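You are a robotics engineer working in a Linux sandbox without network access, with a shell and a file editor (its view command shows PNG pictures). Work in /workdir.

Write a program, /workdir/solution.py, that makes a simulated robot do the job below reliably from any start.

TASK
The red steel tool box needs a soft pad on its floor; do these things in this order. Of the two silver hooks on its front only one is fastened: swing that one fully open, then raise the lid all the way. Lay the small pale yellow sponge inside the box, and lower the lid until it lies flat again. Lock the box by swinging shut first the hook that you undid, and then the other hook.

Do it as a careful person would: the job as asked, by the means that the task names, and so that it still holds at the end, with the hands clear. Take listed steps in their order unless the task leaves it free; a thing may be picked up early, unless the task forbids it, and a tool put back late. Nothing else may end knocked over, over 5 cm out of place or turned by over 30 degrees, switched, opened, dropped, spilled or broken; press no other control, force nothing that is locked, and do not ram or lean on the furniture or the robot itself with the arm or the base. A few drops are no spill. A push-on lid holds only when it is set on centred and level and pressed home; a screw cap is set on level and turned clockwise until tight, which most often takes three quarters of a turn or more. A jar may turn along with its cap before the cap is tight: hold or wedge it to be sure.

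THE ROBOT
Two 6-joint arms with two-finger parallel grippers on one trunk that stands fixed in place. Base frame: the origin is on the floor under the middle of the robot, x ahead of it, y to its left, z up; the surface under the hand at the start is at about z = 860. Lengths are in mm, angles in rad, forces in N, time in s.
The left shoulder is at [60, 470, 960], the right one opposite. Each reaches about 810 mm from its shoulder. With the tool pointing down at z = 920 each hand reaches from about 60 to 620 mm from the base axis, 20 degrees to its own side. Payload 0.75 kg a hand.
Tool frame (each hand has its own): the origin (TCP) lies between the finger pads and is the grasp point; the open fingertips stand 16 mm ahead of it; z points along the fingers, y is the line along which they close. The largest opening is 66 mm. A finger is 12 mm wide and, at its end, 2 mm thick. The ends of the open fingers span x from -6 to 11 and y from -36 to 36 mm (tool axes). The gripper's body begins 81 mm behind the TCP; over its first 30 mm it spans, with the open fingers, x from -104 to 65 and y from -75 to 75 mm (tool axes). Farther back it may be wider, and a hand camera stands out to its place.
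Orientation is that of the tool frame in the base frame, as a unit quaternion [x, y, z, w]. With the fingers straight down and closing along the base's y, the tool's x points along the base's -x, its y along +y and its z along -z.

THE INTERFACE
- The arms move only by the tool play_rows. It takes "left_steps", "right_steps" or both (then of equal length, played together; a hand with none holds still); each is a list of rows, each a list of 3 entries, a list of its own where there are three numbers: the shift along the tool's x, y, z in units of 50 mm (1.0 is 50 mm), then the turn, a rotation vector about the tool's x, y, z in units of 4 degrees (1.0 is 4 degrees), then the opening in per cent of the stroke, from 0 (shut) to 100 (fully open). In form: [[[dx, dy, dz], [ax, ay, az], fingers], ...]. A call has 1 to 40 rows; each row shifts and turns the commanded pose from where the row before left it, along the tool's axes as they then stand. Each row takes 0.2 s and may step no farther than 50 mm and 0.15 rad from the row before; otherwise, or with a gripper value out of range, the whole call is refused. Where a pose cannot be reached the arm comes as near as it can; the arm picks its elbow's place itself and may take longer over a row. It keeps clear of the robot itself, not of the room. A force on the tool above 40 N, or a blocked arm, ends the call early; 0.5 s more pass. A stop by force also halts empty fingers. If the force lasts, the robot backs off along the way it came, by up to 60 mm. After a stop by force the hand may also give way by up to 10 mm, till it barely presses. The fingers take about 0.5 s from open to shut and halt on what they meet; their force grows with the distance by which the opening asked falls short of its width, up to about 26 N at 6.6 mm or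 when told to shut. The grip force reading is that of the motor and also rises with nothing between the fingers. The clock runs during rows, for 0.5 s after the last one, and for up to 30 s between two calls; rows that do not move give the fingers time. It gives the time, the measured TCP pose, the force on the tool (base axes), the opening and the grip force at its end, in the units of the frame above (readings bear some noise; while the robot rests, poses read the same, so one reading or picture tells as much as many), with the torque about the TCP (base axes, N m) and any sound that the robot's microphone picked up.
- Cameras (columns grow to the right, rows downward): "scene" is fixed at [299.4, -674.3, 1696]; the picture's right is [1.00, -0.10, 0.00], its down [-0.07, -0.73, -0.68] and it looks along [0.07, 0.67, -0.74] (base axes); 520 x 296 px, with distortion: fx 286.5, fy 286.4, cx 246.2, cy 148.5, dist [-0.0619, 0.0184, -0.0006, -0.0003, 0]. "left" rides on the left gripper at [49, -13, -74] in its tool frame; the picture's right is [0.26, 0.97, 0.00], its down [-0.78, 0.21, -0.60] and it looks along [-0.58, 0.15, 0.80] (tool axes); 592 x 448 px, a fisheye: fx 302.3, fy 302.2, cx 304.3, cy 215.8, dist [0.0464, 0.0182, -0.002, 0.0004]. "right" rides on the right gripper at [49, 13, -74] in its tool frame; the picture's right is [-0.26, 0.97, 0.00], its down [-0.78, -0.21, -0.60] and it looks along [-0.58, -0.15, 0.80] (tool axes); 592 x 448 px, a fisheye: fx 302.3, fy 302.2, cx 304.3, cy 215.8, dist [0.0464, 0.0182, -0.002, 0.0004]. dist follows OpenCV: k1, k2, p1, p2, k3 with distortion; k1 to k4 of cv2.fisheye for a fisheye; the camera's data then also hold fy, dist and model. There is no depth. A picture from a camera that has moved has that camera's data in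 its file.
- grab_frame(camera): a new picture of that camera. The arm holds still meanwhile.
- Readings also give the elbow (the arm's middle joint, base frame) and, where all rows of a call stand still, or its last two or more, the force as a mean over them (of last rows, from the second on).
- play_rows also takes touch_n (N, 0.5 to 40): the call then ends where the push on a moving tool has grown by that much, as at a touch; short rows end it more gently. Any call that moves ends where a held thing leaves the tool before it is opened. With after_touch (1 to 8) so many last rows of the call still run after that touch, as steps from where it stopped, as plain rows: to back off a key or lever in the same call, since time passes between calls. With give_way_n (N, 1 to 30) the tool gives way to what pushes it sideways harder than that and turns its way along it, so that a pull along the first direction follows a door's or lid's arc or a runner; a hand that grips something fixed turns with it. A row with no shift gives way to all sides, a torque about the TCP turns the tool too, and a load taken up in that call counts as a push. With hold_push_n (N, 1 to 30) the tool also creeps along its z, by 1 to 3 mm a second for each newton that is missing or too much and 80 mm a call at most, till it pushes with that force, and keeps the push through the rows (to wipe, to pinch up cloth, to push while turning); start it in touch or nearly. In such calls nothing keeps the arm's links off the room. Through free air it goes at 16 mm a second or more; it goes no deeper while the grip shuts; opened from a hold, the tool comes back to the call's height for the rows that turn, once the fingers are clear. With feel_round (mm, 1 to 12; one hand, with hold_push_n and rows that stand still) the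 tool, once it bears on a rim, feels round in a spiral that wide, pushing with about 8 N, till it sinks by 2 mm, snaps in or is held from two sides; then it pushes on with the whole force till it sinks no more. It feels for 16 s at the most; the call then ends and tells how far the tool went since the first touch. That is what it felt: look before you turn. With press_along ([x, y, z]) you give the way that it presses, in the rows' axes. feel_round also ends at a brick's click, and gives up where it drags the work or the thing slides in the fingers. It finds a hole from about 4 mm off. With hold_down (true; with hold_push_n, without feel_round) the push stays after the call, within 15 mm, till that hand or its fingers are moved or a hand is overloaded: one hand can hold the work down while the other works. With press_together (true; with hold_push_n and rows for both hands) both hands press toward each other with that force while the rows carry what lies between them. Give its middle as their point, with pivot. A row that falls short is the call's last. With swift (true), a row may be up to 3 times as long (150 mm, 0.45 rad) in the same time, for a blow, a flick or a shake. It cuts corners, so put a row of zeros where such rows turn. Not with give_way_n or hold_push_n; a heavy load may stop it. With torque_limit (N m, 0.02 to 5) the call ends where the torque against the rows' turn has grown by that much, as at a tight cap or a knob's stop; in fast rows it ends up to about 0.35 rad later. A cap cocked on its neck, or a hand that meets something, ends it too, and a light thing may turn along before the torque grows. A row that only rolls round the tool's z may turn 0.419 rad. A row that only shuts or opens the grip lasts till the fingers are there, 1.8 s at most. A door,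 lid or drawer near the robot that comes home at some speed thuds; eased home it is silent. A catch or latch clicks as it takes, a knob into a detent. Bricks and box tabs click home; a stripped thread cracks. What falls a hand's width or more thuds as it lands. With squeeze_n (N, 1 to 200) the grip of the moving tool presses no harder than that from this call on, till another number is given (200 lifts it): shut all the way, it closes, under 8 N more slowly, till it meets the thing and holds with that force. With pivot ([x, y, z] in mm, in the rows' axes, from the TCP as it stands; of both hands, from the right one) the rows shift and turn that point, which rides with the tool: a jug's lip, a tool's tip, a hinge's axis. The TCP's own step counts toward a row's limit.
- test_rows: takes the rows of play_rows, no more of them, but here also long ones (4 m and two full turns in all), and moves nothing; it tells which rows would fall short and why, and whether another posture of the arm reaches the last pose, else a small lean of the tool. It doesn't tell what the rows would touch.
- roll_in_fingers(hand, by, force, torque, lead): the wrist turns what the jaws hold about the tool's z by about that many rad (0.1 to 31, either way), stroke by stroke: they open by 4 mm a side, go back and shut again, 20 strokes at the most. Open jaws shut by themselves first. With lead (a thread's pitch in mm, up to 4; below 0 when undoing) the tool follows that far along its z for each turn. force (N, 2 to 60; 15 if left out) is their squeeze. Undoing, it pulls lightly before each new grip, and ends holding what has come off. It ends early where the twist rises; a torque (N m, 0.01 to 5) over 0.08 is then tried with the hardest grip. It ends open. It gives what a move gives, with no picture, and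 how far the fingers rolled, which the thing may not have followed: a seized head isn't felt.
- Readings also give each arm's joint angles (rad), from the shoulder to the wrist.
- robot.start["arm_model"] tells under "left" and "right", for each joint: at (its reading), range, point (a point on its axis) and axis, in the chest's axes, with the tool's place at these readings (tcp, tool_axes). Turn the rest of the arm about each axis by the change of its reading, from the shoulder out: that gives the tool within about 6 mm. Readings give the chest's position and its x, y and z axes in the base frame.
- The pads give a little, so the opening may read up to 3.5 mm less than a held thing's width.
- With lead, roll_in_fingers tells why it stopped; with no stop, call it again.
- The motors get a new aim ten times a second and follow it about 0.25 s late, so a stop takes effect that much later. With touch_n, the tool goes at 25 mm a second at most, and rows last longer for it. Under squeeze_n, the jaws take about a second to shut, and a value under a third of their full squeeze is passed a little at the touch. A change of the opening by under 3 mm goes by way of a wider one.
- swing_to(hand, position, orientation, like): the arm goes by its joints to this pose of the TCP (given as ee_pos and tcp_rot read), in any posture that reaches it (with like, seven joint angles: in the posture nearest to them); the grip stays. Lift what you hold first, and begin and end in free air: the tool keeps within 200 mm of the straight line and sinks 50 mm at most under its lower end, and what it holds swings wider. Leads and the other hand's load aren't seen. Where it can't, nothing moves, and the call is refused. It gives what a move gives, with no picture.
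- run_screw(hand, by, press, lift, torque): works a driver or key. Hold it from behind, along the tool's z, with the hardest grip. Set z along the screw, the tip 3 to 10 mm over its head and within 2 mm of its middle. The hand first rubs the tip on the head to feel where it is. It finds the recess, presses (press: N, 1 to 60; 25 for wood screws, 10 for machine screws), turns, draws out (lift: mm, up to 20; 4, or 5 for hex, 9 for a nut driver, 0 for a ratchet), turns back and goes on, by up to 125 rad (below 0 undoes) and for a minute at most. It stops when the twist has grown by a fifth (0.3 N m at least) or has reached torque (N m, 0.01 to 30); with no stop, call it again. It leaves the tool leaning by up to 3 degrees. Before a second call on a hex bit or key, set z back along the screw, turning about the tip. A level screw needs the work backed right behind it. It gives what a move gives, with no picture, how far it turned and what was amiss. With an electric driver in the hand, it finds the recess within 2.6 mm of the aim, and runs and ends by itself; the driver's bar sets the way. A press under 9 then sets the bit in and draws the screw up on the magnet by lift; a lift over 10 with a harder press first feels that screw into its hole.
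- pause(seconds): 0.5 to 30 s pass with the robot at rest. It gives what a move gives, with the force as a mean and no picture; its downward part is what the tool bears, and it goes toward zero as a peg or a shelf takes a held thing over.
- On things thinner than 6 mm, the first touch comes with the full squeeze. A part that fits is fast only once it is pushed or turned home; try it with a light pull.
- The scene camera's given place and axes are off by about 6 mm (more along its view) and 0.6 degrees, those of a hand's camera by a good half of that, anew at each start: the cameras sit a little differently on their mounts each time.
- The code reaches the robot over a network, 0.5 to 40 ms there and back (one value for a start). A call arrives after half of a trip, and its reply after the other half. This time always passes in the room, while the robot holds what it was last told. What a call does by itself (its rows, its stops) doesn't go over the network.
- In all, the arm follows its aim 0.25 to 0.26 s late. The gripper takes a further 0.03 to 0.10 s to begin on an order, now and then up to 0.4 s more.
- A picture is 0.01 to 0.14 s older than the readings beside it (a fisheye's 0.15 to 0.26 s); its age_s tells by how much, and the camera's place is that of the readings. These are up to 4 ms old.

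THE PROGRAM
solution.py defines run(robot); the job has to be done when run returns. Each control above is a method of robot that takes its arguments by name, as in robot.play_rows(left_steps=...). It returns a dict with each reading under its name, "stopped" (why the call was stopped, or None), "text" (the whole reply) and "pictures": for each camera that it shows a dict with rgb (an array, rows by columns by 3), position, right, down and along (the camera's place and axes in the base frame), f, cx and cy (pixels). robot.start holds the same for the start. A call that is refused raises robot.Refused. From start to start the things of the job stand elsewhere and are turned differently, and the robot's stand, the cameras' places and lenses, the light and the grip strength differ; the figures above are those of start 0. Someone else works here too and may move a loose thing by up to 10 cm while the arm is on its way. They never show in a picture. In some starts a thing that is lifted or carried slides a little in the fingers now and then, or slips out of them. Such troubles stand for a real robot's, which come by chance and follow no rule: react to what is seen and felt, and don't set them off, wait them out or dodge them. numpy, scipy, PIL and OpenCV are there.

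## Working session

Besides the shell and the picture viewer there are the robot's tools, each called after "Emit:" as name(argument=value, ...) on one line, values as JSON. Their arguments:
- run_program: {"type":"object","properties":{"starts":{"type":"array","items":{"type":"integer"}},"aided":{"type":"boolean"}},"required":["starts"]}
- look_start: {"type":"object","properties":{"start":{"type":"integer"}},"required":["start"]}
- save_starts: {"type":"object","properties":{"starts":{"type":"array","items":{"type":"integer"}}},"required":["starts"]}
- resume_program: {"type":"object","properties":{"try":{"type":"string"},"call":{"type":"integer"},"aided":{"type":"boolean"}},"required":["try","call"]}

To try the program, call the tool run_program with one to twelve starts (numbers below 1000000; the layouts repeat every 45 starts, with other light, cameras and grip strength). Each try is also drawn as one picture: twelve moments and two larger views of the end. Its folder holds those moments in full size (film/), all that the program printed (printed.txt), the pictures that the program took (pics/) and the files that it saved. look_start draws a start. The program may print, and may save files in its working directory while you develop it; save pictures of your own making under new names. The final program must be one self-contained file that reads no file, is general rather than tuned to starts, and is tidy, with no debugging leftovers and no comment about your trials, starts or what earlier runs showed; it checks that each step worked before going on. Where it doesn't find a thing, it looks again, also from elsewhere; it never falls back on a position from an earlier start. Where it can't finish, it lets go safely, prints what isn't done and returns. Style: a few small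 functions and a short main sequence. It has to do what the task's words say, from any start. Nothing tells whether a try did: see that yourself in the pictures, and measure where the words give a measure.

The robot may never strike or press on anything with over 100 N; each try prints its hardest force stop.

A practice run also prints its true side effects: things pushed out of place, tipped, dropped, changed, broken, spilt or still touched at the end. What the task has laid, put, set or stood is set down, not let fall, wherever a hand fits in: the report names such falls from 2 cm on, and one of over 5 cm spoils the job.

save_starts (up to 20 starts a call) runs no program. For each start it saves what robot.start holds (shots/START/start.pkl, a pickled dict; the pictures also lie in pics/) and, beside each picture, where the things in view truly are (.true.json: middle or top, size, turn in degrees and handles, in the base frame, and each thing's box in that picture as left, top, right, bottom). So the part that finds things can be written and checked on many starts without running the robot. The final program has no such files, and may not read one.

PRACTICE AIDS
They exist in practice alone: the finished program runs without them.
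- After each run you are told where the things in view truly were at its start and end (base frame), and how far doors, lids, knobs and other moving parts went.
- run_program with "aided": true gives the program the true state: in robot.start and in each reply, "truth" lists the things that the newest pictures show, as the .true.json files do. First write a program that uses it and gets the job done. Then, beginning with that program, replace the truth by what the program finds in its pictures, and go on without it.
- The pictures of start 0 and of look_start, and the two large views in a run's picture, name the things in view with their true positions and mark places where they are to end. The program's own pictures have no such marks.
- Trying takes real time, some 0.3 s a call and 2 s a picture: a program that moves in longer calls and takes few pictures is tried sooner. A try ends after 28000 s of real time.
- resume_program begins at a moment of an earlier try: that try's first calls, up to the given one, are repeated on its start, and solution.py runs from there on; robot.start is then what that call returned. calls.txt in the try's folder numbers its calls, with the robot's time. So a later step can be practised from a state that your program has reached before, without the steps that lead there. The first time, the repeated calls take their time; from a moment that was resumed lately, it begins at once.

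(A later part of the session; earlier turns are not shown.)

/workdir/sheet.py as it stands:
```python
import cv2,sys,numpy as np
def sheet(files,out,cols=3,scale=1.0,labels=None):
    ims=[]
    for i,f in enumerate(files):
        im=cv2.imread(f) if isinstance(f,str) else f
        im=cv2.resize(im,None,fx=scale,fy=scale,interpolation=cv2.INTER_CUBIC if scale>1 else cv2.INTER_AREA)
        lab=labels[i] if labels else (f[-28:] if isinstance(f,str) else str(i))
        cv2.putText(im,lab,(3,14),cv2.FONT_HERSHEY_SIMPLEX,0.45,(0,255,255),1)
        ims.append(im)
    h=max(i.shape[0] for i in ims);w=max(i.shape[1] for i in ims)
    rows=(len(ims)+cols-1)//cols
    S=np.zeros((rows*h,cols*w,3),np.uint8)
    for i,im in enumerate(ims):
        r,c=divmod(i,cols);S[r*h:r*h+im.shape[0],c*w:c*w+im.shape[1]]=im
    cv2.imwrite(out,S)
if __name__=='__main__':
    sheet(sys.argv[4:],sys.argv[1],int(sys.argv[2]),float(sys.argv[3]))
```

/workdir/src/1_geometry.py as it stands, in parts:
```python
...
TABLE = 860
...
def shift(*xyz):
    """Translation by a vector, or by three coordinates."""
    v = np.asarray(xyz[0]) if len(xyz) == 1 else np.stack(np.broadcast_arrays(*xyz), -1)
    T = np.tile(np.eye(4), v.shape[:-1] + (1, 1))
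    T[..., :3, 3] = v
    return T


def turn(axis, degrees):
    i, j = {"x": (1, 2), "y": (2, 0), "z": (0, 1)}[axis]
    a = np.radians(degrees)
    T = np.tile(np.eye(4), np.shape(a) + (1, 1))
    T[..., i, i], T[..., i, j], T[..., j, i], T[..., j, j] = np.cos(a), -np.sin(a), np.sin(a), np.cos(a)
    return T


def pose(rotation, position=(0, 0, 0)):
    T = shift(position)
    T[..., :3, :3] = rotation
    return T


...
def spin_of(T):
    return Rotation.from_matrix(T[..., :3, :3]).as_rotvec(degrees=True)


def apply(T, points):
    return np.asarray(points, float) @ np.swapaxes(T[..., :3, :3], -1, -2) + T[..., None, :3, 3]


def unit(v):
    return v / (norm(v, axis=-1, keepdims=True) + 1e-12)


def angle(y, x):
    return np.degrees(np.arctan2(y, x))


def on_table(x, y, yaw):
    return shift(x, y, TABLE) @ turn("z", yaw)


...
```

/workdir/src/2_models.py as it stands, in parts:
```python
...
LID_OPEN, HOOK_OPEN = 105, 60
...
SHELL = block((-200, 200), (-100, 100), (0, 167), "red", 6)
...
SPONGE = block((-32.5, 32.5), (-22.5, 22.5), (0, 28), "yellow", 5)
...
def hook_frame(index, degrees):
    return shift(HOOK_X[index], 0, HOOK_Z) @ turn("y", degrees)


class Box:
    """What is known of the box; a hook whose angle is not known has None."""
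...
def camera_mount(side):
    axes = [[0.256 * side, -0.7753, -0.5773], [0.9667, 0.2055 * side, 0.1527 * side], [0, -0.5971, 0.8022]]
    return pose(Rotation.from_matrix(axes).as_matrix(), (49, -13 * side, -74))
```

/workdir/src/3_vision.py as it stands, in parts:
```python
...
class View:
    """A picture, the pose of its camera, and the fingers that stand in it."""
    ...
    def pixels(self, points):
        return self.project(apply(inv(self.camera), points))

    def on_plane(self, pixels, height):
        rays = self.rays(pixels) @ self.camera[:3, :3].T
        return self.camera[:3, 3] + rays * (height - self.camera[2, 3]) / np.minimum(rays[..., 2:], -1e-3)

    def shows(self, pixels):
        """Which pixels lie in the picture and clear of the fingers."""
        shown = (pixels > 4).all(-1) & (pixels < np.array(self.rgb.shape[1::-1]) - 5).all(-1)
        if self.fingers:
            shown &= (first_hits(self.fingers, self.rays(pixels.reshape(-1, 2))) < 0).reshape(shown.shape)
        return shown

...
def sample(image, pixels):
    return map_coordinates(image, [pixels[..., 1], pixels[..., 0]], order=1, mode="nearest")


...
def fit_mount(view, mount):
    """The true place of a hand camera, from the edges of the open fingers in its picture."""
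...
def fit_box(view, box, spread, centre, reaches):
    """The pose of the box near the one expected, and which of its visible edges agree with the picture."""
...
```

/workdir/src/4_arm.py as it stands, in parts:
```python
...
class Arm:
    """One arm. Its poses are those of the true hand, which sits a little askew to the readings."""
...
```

Emit:
run_program(starts=[9,13,19,43], aided=true)

```text
start 9: the program ran to its end; ended at 7 s after 5 calls; force stops 0; side effects: none; picture: runs/010_start9/film.png
truly, at the start (base frame, mm): left tool box latch middle [699.0, -147.0, 974.0], turned to 0.0 degrees (shut 0.0, open 60.0); tool box lid middle [583.0, -40.0, 1017.0], turned to -0.0 degrees (shut 0.0, open 105.0); waxing sponge middle [450.0, -370.0, 874.0]; tool box middle [581.0, -40.0, 922.0], turned 94.0 degrees; right tool box latch middle [679.0, 116.0, 955.0], turned to 60.0 degrees (shut 0.0, open 60.0); drill chuck middle [628.0, -531.0, 1058.0], turned to 0.0 degrees (shut 0.0, open 360.0); drill direction switch middle [609.0, -629.0, 1024.0], slid to 5.0 (shut -5.0, open 5.0); drill trigger middle [617.0, -607.0, 1015.0], slid to -0.0 (shut 0.0, open 8.0); cordless drill middle [614.0, -629.0, 998.0], turned 82.0 degrees; drill battery release latch middle [622.0, -568.0, 886.0], turned to -0.0 degrees (shut 0.0, open 14.0); steel bench block middle [630.0, 470.0, 870.0], turned -97.0 degrees; drill battery middle [614.0, -624.0, 884.0], turned 82.0 degrees; wooden vee block middle [615.0, 330.0, 876.0], turned -86.0 degrees
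truly, at the end (base frame, mm): left tool box latch middle [699.0, -147.0, 974.0], turned to 0.0 degrees (shut 0.0, open 60.0); tool box lid middle [583.0, -40.0, 1017.0], turned to -0.0 degrees (shut 0.0, open 105.0); waxing sponge middle [450.0, -370.0, 874.0]; tool box middle [581.0, -40.0, 922.0], turned 94.0 degrees; right tool box latch middle [679.0, 116.0, 955.0], turned to 60.0 degrees (shut 0.0, open 60.0)
truly, parts that move: left tool box latch turns from 0 (shut) to 60 (open) degrees: 0 at the start, 0 to 0 on the way, 0 at the end; tool box lid turns from 0 (shut) to 105 (open) degrees: -0 at the start, -0 to -0 on the way, -0 at the end; right tool box latch turns from 0 (shut) to 60 (open) degrees: 60 at the start, 60 to 60 on the way, 60 at the end; drill chuck turns from 0 (shut) to 360 (open) degrees: 0 at the start, 0 to 0 on the way, 0 at the end; drill direction switch slides from -5 (shut) to 5 (open) mm: 5 at the start, 5 to 5 on the way, 5 at the end; drill trigger slides from 0 (shut) to 8 (open) mm: -0 at the start, -0 to -0 on the way, -0 at the end; drill battery release latch turns from 0 (shut) to 14 (open) degrees: -0 at the start, -0 to -0 on the way, -0 at the end
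left [-1.2 -4.1 -6. ] [-0.4 -1.4  1. ] [-12. -32.  76. -19. 104.  24.]
right [ 0.7  4.7 -7.3] [ 0.6 -1.1 -1. ] [ 12. -33.  76.  19. 105. -24.]

start 13: the program ran to its end; ended at 9 s after 5 calls; force stops 0; side effects: none; picture: runs/010_start13/film.png
truly, at the start (base frame, mm): left tool box latch middle [321.0, 235.0, 974.0], turned to 0.0 degrees (shut 0.0, open 60.0); tool box lid middle [454.0, 151.0, 1017.0], turned to -0.0 degrees (shut 0.0, open 105.0); waxing sponge middle [350.0, -170.0, 874.0]; tool box middle [456.0, 151.0, 922.0], turned -75.0 degrees; right tool box latch middle [387.0, -19.0, 955.0], turned to 60.0 degrees (shut 0.0, open 60.0); drill direction switch middle [509.0, -429.0, 1024.0], slid to 5.0 (shut -5.0, open 5.0); cordless drill middle [514.0, -429.0, 998.0], turned 82.0 degrees; drill trigger middle [517.0, -407.0, 1015.0], slid to -0.0 (shut 0.0, open 8.0); drill chuck middle [528.0, -331.0, 1058.0], turned to 0.0 degrees (shut 0.0, open 360.0); drill battery middle [514.0, -424.0, 884.0], turned 82.0 degrees; drill battery release latch middle [522.0, -368.0, 886.0], turned to -0.0 degrees (shut 0.0, open 14.0); ball-peen hammer middle [532.0, -698.0, 873.0], turned 86.0 degrees
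truly, at the end (base frame, mm): left tool box latch middle [321.0, 235.0, 974.0], turned to 0.0 degrees (shut 0.0, open 60.0); tool box lid middle [454.0, 151.0, 1017.0], turned to -0.0 degrees (shut 0.0, open 105.0); waxing sponge middle [350.0, -170.0, 874.0]; tool box middle [456.0, 151.0, 922.0], turned -75.0 degrees; right tool box latch middle [387.0, -19.0, 955.0], turned to 60.0 degrees (shut 0.0, open 60.0); drill chuck middle [528.0, -331.0, 1058.0], turned to 0.0 degrees (shut 0.0, open 360.0); drill direction switch middle [509.0, -429.0, 1024.0], slid to 5.0 (shut -5.0, open 5.0); drill trigger middle [517.0, -407.0, 1015.0], slid to -0.0 (shut 0.0, open 8.0); cordless drill middle [514.0, -429.0, 998.0], turned 82.0 degrees
truly, parts that move: left tool box latch turns from 0 (shut) to 60 (open) degrees: 0 at the start, 0 to 0 on the way, 0 at the end; tool box lid turns from 0 (shut) to 105 (open) degrees: -0 at the start, -0 to -0 on the way, -0 at the end; right tool box latch turns from 0 (shut) to 60 (open) degrees: 60 at the start, 60 to 60 on the way, 60 at the end; drill direction switch slides from -5 (shut) to 5 (open) mm: 5 at the start, 5 to 5 on the way, 5 at the end; drill trigger slides from 0 (shut) to 8 (open) mm: -0 at the start, -0 to -0 on the way, -0 at the end; drill chuck turns from 0 (shut) to 360 (open) degrees: 0 at the start, 0 to 0 on the way, 0 at the end; drill battery release latch turns from 0 (shut) to 14 (open) degrees: -0 at the start, -0 to -0 on the way, -0 at the end
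left [ 1.4 -2.8 -5.2] [-0.2 -1.2  0.1] [ -9. -33.  76. -21. 105.  25.]
right [-0.3  3.5 -5.6] [ 0.5 -1.4 -0.8] [ 11. -33.  76.  20. 104. -24.]

start 19: the program ran to its end; ended at 7 s after 5 calls; force stops 0; side effects: none; picture: runs/010_start19/film.png
truly, at the start (base frame, mm): left tool box latch middle [380.0, 10.0, 974.0], turned to 0.0 degrees (shut 0.0, open 60.0); tool box lid middle [488.0, -104.0, 1017.0], turned to -0.0 degrees (shut 0.0, open 105.0); waxing sponge middle [350.0, -270.0, 874.0]; tool box middle [490.0, -104.0, 922.0], turned -90.0 degrees; right tool box latch middle [381.0, -253.0, 955.0], turned to 60.0 degrees (shut 0.0, open 60.0); drill chuck middle [528.0, -431.0, 1058.0], turned to 0.0 degrees (shut 0.0, open 360.0); drill direction switch middle [509.0, -529.0, 1024.0], slid to 5.0 (shut -5.0, open 5.0); drill trigger middle [517.0, -507.0, 1015.0], slid to -0.0 (shut 0.0, open 8.0); cordless drill middle [514.0, -529.0, 998.0], turned 82.0 degrees; drill battery release latch middle [522.0, -468.0, 886.0], turned to -0.0 degrees (shut 0.0, open 14.0); drill battery middle [514.0, -524.0, 884.0], turned 82.0 degrees; wooden vee block middle [515.0, 430.0, 876.0], turned -86.0 degrees; steel bench block middle [530.0, 570.0, 870.0], turned -97.0 degrees; centre punch middle [595.0, -385.0, 865.0], turned -102.0 degrees; ball-peen hammer middle [532.0, -798.0, 873.0], turned 86.0 degrees
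truly, at the end (base frame, mm): left tool box latch middle [380.0, 10.0, 974.0], turned to 0.0 degrees (shut 0.0, open 60.0); tool box lid middle [488.0, -104.0, 1017.0], turned to -0.0 degrees (shut 0.0, open 105.0); waxing sponge middle [350.0, -270.0, 874.0]; tool box middle [490.0, -104.0, 922.0], turned -90.0 degrees; right tool box latch middle [381.0, -253.0, 955.0], turned to 60.0 degrees (shut 0.0, open 60.0); drill chuck middle [528.0, -431.0, 1058.0], turned to 0.0 degrees (shut 0.0, open 360.0); drill direction switch middle [509.0, -529.0, 1024.0], slid to 5.0 (shut -5.0, open 5.0); drill trigger middle [517.0, -507.0, 1015.0], slid to -0.0 (shut 0.0, open 8.0)
truly, parts that move: left tool box latch turns from 0 (shut) to 60 (open) degrees: 0 at the start, 0 to 0 on the way, 0 at the end; tool box lid turns from 0 (shut) to 105 (open) degrees: -0 at the start, -0 to -0 on the way, -0 at the end; right tool box latch turns from 0 (shut) to 60 (open) degrees: 60 at the start, 60 to 60 on the way, 60 at the end; drill chuck turns from 0 (shut) to 360 (open) degrees: 0 at the start, 0 to 0 on the way, 0 at the end; drill direction switch slides from -5 (shut) to 5 (open) mm: 5 at the start, 5 to 5 on the way, 5 at the end; drill trigger slides from 0 (shut) to 8 (open) mm: -0 at the start, -0 to -0 on the way, -0 at the end; drill battery release latch turns from 0 (shut) to 14 (open) degrees: -0 at the start, -0 to -0 on the way, -0 at the end
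left [ 0.6 -6.3 -4.7] [-0.7 -1.2  0.9] [-16. -33.  76. -17. 103.  21.]
right [ 2.4  2.8 -6.8] [ 0.7 -1.2 -0.5] [  9. -33.  76.  20. 105. -25.]

start 43: the program ran to its end; ended at 7 s after 5 calls; force stops 0; side effects: none; picture: runs/010_start43/film.png
truly, at the start (base frame, mm): left tool box latch middle [588.0, -130.0, 974.0], turned to 0.0 degrees (shut 0.0, open 60.0); tool box lid middle [448.0, -58.0, 1017.0], turned to -0.0 degrees (shut 0.0, open 105.0); waxing sponge middle [350.0, -370.0, 874.0]; tool box middle [446.0, -59.0, 922.0], turned 110.0 degrees; right tool box latch middle [500.0, 117.0, 955.0], turned to 60.0 degrees (shut 0.0, open 60.0); drill chuck middle [528.0, -531.0, 1058.0], turned to 0.0 degrees (shut 0.0, open 360.0); drill trigger middle [517.0, -607.0, 1015.0], slid to -0.0 (shut 0.0, open 8.0); drill direction switch middle [509.0, -629.0, 1024.0], slid to 5.0 (shut -5.0, open 5.0); cordless drill middle [514.0, -629.0, 998.0], turned 82.0 degrees; drill battery release latch middle [522.0, -568.0, 886.0], turned to -0.0 degrees (shut 0.0, open 14.0); steel bench block middle [530.0, 470.0, 870.0], turned -97.0 degrees; drill battery middle [514.0, -624.0, 884.0], turned 82.0 degrees; wooden vee block middle [515.0, 330.0, 876.0], turned -86.0 degrees; centre punch middle [595.0, -485.0, 865.0], turned -102.0 degrees
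truly, at the end (base frame, mm): left tool box latch middle [588.0, -130.0, 974.0], turned to 0.0 degrees (shut 0.0, open 60.0); tool box lid middle [448.0, -58.0, 1017.0], turned to -0.0 degrees (shut 0.0, open 105.0); waxing sponge middle [350.0, -370.0, 874.0]; tool box middle [446.0, -59.0, 922.0], turned 110.0 degrees; right tool box latch middle [500.0, 117.0, 955.0], turned to 60.0 degrees (shut 0.0, open 60.0); drill chuck middle [528.0, -531.0, 1058.0], turned to 0.0 degrees (shut 0.0, open 360.0)
truly, parts that move: left tool box latch turns from 0 (shut) to 60 (open) degrees: 0 at the start, 0 to 0 on the way, 0 at the end; tool box lid turns from 0 (shut) to 105 (open) degrees: -0 at the start, -0 to -0 on the way, -0 at the end; right tool box latch turns from 0 (shut) to 60 (open) degrees: 60 at the start, 60 to 60 on the way, 60 at the end; drill chuck turns from 0 (shut) to 360 (open) degrees: 0 at the start, 0 to 0 on the way, 0 at the end; drill trigger slides from 0 (shut) to 8 (open) mm: -0 at the start, -0 to -0 on the way, -0 at the end; drill direction switch slides from -5 (shut) to 5 (open) mm: 5 at the start, 5 to 5 on the way, 5 at the end; drill battery release latch turns from 0 (shut) to 14 (open) degrees: -0 at the start, -0 to -0 on the way, -0 at the end
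left [ 1.1 -5.7 -5. ] [-0.8 -1.   1. ] [-15. -33.  76. -17. 104.  22.]
right [-0.3  2.8 -5.6] [ 0.3 -1.  -0.9] [ 10. -32.  76.  20. 105. -25.]
```

```bash
cd /workdir; python3 - <<'E'
import pickle,cv2,numpy as np
from sheet import sheet
ims=[]
for s in (9,13,19,43):
    o=pickle.load(open(f'runs/010_start{s}/survey.pkl','rb'))
    ims+=[o['left'][1]['rgb'][...,::-1].copy(),o['right'][1]['rgb'][...,::-1].copy(),cv2.copyMakeBorder(o['scene']['rgb'][...,::-1].copy(),0,152,0,72,cv2.BORDER_CONSTANT)]
sheet(ims,'/tmp/a.png',3,0.75)
E
```

```text
(no output)
```

View /tmp/a.png

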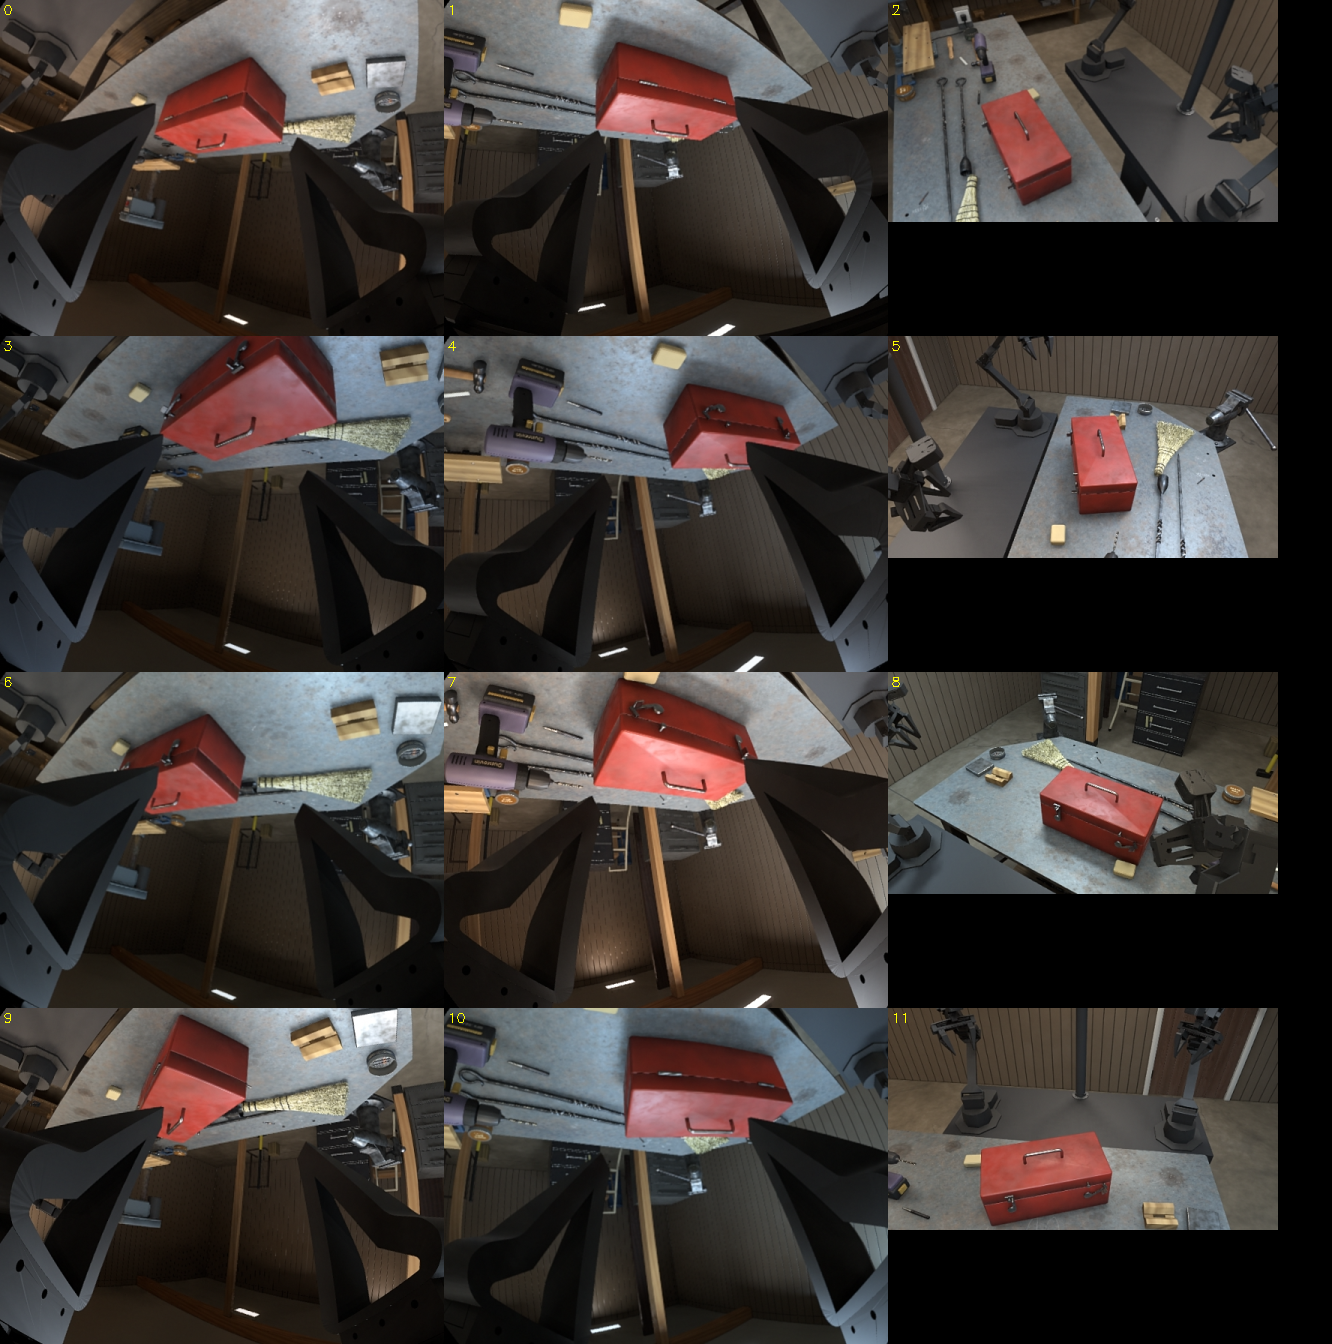

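```bash
cd /workdir; cat > dev/t1.py <<'E'
import sys,json,pickle,glob; sys.path.insert(0,'/workdir')
exec(''.join(open(f).read() for f in sorted(glob.glob('/workdir/src/*.py'))))
np.set_printoptions(precision=2, suppress=True, linewidth=200)
def things(s):
    d={}
    for c in ('scene','left','right'):
        for t in json.load(open(f'/workdir/shots/{s}/pics/000_{c}.true.json'))['things']: d[t['name']]=t
    return d
def start(s): return pickle.load(open(f'/workdir/shots/{s}/start.pkl','rb'))
def box_true(T):
    u=unit(np.array(T['right tool box latch']['pivot'])-np.array(T['left tool box latch']['pivot'])); c=T['tool box']['centre']
    return on_table(c[0],c[1],angle(u[1],u[0]))@shift(0,-2,0)
class Fake:
    def __init__(s,st): s.start=st
    def grab_frame(s,camera): return s.start
E
cat > /tmp/y.py <<'E'
exec(open('/workdir/dev/t1.py').read())
import time
S={};M=[]
for s in range(50):
    st=start(s)
    for c in ('scene','left','right'):
        v=View(st['pictures'][c])
        if c!='scene':
            m0=camera_mount(1 if c=='left' else -1); m,a=fit_mount(v,m0); M.append([*(m[:3,3]-m0[:3,3]),a])
        for t in json.load(open(f'shots/{s}/pics/000_{c}.true.json'))['things']:
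            if t['name'] in('waxing sponge','wooden vee block'):
                k=[k for k in t if 'box' in k][0]; l,tp,r,b=t[k]; x,y=int((l+r)/2),int((tp+b)/2)
                if 3<x<v.rgb.shape[1]-3 and 3<y<v.rgb.shape[0]-3:
                    p=v.rgb[y-2:y+3,x-2:x+3].reshape(-1,3).mean(0)
                    if p.max()>70: S.setdefault(t['name'],[]).append([*p,(p[1]-p[2])/(p[1]+20),(p[0]-p[1])/(p[1]+20),v.yellowness[y,x]])
        if c=='scene':
            uv=v.pixels([[*(np.array(things(s)['waxing sponge']['centre'][:2])+d),860] for d in ((-70,0),(-60,-60),(-60,60))]); uv=uv[v.shows(uv)]
            S.setdefault('table',[]).extend([[0,0,0,0,0,y] for y in sample(v.yellowness,uv)])
for k,v in S.items(): print(k,len(v)); print(np.percentile(v,[0,3,10,50,90,100],axis=0))
M=np.array(M); print(M.mean(0),M.std(0),M.min(0),M.max(0),M[:2])
E
python3 /tmp/y.py
```

```text
Traceback (most recent call last):
  File "/tmp/y.py", line 12, in <module>
    k=[k for k in t if 'box' in k][0]; l,tp,r,b=t[k]; x,y=int((l+r)/2),int((tp+b)/2)
      ~~~~~~~~~~~~~~~~~~~~~~~~~~~~^^^
IndexError: list index out of range
```

```bash
cd /workdir; python3 -c "
import json
print([t for t in json.load(open('shots/0/pics/000_scene.true.json'))['things'] if 'sponge' in t['name']])"; sed -i "s/k=\[k for k in t if 'box' in k\]\[0\]; l,tp,r,b=t\[k\]/k=[k for k in t if 'pixel' in k or 'pic' in k][0]; l,tp,r,b=t[k]/" /tmp/y.py; python3 /tmp/y.py
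```

```text
[{'name': 'waxing sponge', 'centre': [350.0, -370.0, 874.0], 'corners': [[377.0, -398.0, 877.0], [366.0, -334.0, 877.0], [322.0, -342.0, 877.0], [334.0, -406.0, 877.0]], 'top_z': 888.0, 'box': [244, 250, 266, 278]}]Traceback (most recent call last):
  File "/tmp/y.py", line 12, in <module>
    k=[k for k in t if 'pixel' in k or 'pic' in k][0]; l,tp,r,b=t[k]; x,y=int((l+r)/2),int((tp+b)/2)
      ~~~~~~~~~~~~~~~~~~~~~~~~~~~~~~~~~~~~~~~~~~~~^^^
IndexError: list index out of range
```

```bash
cd /workdir; sed -i "s/k=\[k for k in t if 'pixel' in k or 'pic' in k\]\[0\]; l,tp,r,b=t\[k\]/l,tp,r,b=t.get('box',[0]*4)/" /tmp/y.py; python3 /tmp/y.py
```

```text
waxing sponge 119
[[127.94 116.88  89.09  -0.    -0.    -0.  ]
 [183.29 163.36 118.33   0.16   0.     0.15]
 [192.75 174.51 126.31   0.18   0.02   0.16]
 [221.54 202.06 151.11   0.23   0.08   0.18]
 [254.64 240.79 186.76   0.26   0.13   0.2 ]
 [254.87 254.91 254.41   0.27   0.17   0.23]]
wooden vee block 52
[[ 72.09  58.93  36.59  -0.07  -0.05  -0.09]
 [ 75.96  61.38  39.61   0.16   0.07   0.07]
 [ 84.84  66.04  43.07   0.18   0.09   0.1 ]
 [115.61 102.02  71.87   0.23   0.16   0.15]
 [176.45 142.9  101.92   0.3    0.26   0.19]
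 [201.52 178.22 140.56   0.34   0.32   0.24]]
table 145
[[ 0.    0.    0.    0.    0.   -0.45]
 [ 0.    0.    0.    0.    0.   -0.13]
 [ 0.    0.    0.    0.    0.   -0.05]
 [ 0.    0.    0.    0.    0.    0.03]
 [ 0.    0.    0.    0.    0.    0.06]
 [ 0.    0.    0.    0.    0.    0.13]]
[-0.02  0.23 -0.24  0.93] [3.13 2.16 3.21 0.09] [-8.91 -3.99 -6.93  0.44] [7.66 6.35 6.32 1.  ] [[-0.13 -1.29 -2.12  1.  ]
 [-0.9   1.91 -1.55  0.91]]
```

```bash
cd /workdir; cat >> src/3_vision.py <<'E'
def blobs(mask, least_area):
    """The convex outlines of a mask's patches, the largest first, each with its pixels."""
    count, labels, stats, _ = cv2.connectedComponentsWithStats(
        cv2.morphologyEx(mask.astype(np.uint8), cv2.MORPH_OPEN, np.ones((3, 3), np.uint8)))
    for label in sorted(range(1, count), key=lambda i: -stats[i, cv2.CC_STAT_AREA]):
        if stats[label, cv2.CC_STAT_AREA] >= least_area:
            pixels = np.argwhere(labels == label)[:, ::-1].astype(np.float32)
            yield cv2.convexHull(np.concatenate([pixels + d for d in np.float32([[.5, 0], [-.5, 0], [0, .5], [0, -.5]])])), pixels


def match_outline(view, solid, outline):
    """Where on the table a solid must stand to have this outline, and how well it fills it (0 to 1)."""
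    def misfit(x):
        hull = cv2.convexHull(view.pixels(apply(on_table(*x), solid.points)).astype(np.float32))
        shared = cv2.intersectConvexConvex(hull, outline)[0]
        return -shared / (cv2.contourArea(hull) + cv2.contourArea(outline) - shared)

    middle = view.on_plane((outline.min(0) + outline.max(0)) / 2, TABLE + solid.points[:, 2].mean())[0]
    starts = [[*middle[:2], yaw] + np.diag([0, 15, 15, 15])[:, 1:] for yaw in (0, 60, 120)]
    best = min((minimize(misfit, s[0], method="Nelder-Mead", options={"initial_simplex": s, "xatol": 0.5, "fatol": 0.01})
                for s in starts), key=lambda result: result.fun)
    return on_table(*best.x), -best.fun


def find_box(view):
    """A rough pose of the closed box, front and back not told apart, and how sure that is."""
    patches = list(blobs(view.redness > 0.2, 60))
    outlines = [cv2.convexHull(np.concatenate([p[0] for p in patches[:n]])) for n in (1, 2)[:len(patches)]]
    return max((match_outline(view, SHELL, o) for o in outlines), key=lambda m: m[1], default=(None, 0))


def find_sponge(view):
    """The pose of the patch that is most like the sponge, and how sure that is."""
    matches = []
    for least in (0.09, 0.13):
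        for outline, pixels in blobs(view.yellowness > least, 30):
            middle = view.on_plane(pixels.mean(0), TABLE + 14)
            distance = norm(middle - view.camera[:3, 3])
            size = np.sqrt(len(pixels)) * distance / view.focal[0]
            if 35 < size < 90 and norm(middle[:2]) < 800 and view.shows(outline[:, 0]).all():
                place, fill = match_outline(view, SPONGE, outline)
                shades = sample(view.rgb[..., 1], pixels)
                pallor = np.percentile(shades, 40) / np.percentile(view.rgb[..., 1], 80)
                solidity = len(pixels) / cv2.contourArea(outline)
                matches.append((place, fill * solidity * min(pallor / 1.2, 1)))
    return max(matches, key=lambda m: m[1], default=(None, 0))


def metal_share(view, box, points):
    """For each set of points in the box's frame, the share that does not look red."""
    pixels = view.pixels(apply(box.pose, points))
    shown = view.shows(pixels)
    metal = np.clip((0.3 - sample(view.redness, pixels)) / 0.15, 0, 1)
    return (metal * shown).sum(-1) / np.maximum(shown.sum(-1), 0.6 * shown.shape[-1])


def hook_angle(view, box, index):
    """The angle at which the hook's arm and nose stand out best from the red around them."""
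    def strips(arm, nose):
        return ([(x, -107, z) for x in arm for z in range(16, 44, 2)]
                + [(x, -107, z) for x in range(-11, 6, 2) for z in nose])

    angles = np.arange(-6, HOOK_OPEN + 6.1, 0.5)
    frames = hook_frame(index, angles)
    contrast = (metal_share(view, box, apply(frames, strips((6.5, 9.3, 12), (64.5, 67))))
                - metal_share(view, box, apply(frames, strips((-1, 1.5, 17, 19.5), (73,)))))
    if contrast.max() < 0.4:
        return None
    return float(np.average(angles, weights=np.maximum(contrast - 0.85 * contrast.max(), 0)))


def table_edge(views, box):
    """The x of the table's near edge: the first long straight step in colour between the box and the robot."""
    xs = np.arange(apply(box.pose, SHELL.points)[:, 0].min(), 100, -3)
    grid = np.stack(np.broadcast_arrays(xs[:, None], box.pose[1, 3] + np.arange(-500, 500, 10), TABLE), -1)
    strengths = []
    for view in views:
        pixels = view.pixels(grid)
        shown = view.shows(pixels) & (sample(view.redness, pixels) < 0.2)
        shades = np.stack([np.log(sample(channel, pixels) + 20) for channel in cv2.split(view.rgb)], -1)
        steps, valid = shades[4:] - shades[:-4], shown[4:] & shown[:-4]
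        strengths.append([norm(np.median(s[v], 0)) if v.sum() > 20 else 0 for s, v in zip(steps, valid)])
    return xs[2:-2], np.array(strengths)


E
cat > /tmp/y.py <<'E'
exec(open('/workdir/dev/t1.py').read())
import time
R=[];S=[];t0=time.time()
for s in range(50):
    st=start(s); T=things(s); B=box_true(T)
    v=View(st['pictures']['scene']); P,f=find_box(v); b=Box(P)
    if P[:3,0]@B[:3,0]<0: b.pose=P=P@turn('z',180)
    Q,ag=fit_box(v,b,(15,1),apply(inv(v.camera)@P,[[0,0,80]])[0],(8,5,3,3))
    d=inv(B)@P; e=inv(B)@Q; R.append([s,f,*d[:2,3],spin_of(d)[2],ag.mean(),len(ag),*e[:3,3],*spin_of(e)])
    row=[]
    for c in ('scene','left','right'):
        if c!='scene':
            a=Arm(Fake(st),c); v=a.view()
        P,f=find_sponge(v)
        if P is not None:
            e=norm(P[:2,3]-T['waxing sponge']['centre'][:2]); S.append([c=='scene',f,e,(spin_of(P)[2]-100+90)%180-90])
            if f>0.55 and e>50: print('false',s,c,round(f,2),P[:2,3])
            if c=='scene' and (f<0.7 or e>50): print('weak',s,round(f,2),round(e))
        elif c=='scene': print('none',s)
R=np.array(R); print(R[(R[:,1]<0.9)|(abs(R[:,-1])>1.2)]); print(R.mean(0)); print(R.std(0)); print(abs(R).max(0),time.time()-t0)
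S=np.array(S); 
for k in (0,1): g=S[(S[:,0]==k)&(S[:,2]<50)]; print(len(g),np.percentile(abs(g[:,1:]),[0,10,50,90,100],axis=0).T)
E
python3 /tmp/y.py
```

```text
false 2 scene 0.72 [509.47 574.59]
weak 2 0.72 761
weak 9 0.69 26
none 20
false 25 left 0.77 [ 307.33 -153.  ]
weak 27 0.59 32
false 29 right 0.9 [ 376.   -174.17]
weak 31 0.69 17
false 38 scene 0.63 [521.02 546.99]
weak 38 0.63 737
[[ 38.     0.85 -50.69   2.93  -0.16   0.79 432.   -13.72  11.48 -18.74  -0.22  -0.29   0.01]
 [ 47.     0.86  60.22   1.81   1.92   0.39 473.    68.41  -3.88   4.94   0.04   0.55   0.83]]
[ 24.5    0.97   0.85   1.36   0.11   0.92 448.36   1.26   2.13  -2.16  -0.06  -0.02   0.12]
[14.43  0.03 14.05  8.56  0.64  0.09 64.68 13.11  8.74  6.14  0.36  0.33  0.42]
[ 49.     0.99  60.22  21.12   1.92   1.   509.    68.41  22.67  18.74   0.97   0.6    1.08] 18.79402804374695
55 [[ 0.24  0.81  0.87  0.92  0.94]
 [ 2.03  5.99 18.54 38.07 45.26]
 [ 0.05  0.32  3.11  8.87 10.96]]
47 [[ 0.59  0.76  0.87  0.9   0.94]
 [ 0.95  5.86 10.9  23.42 31.67]
 [ 0.07  0.73  3.07  6.57 88.89]]
```

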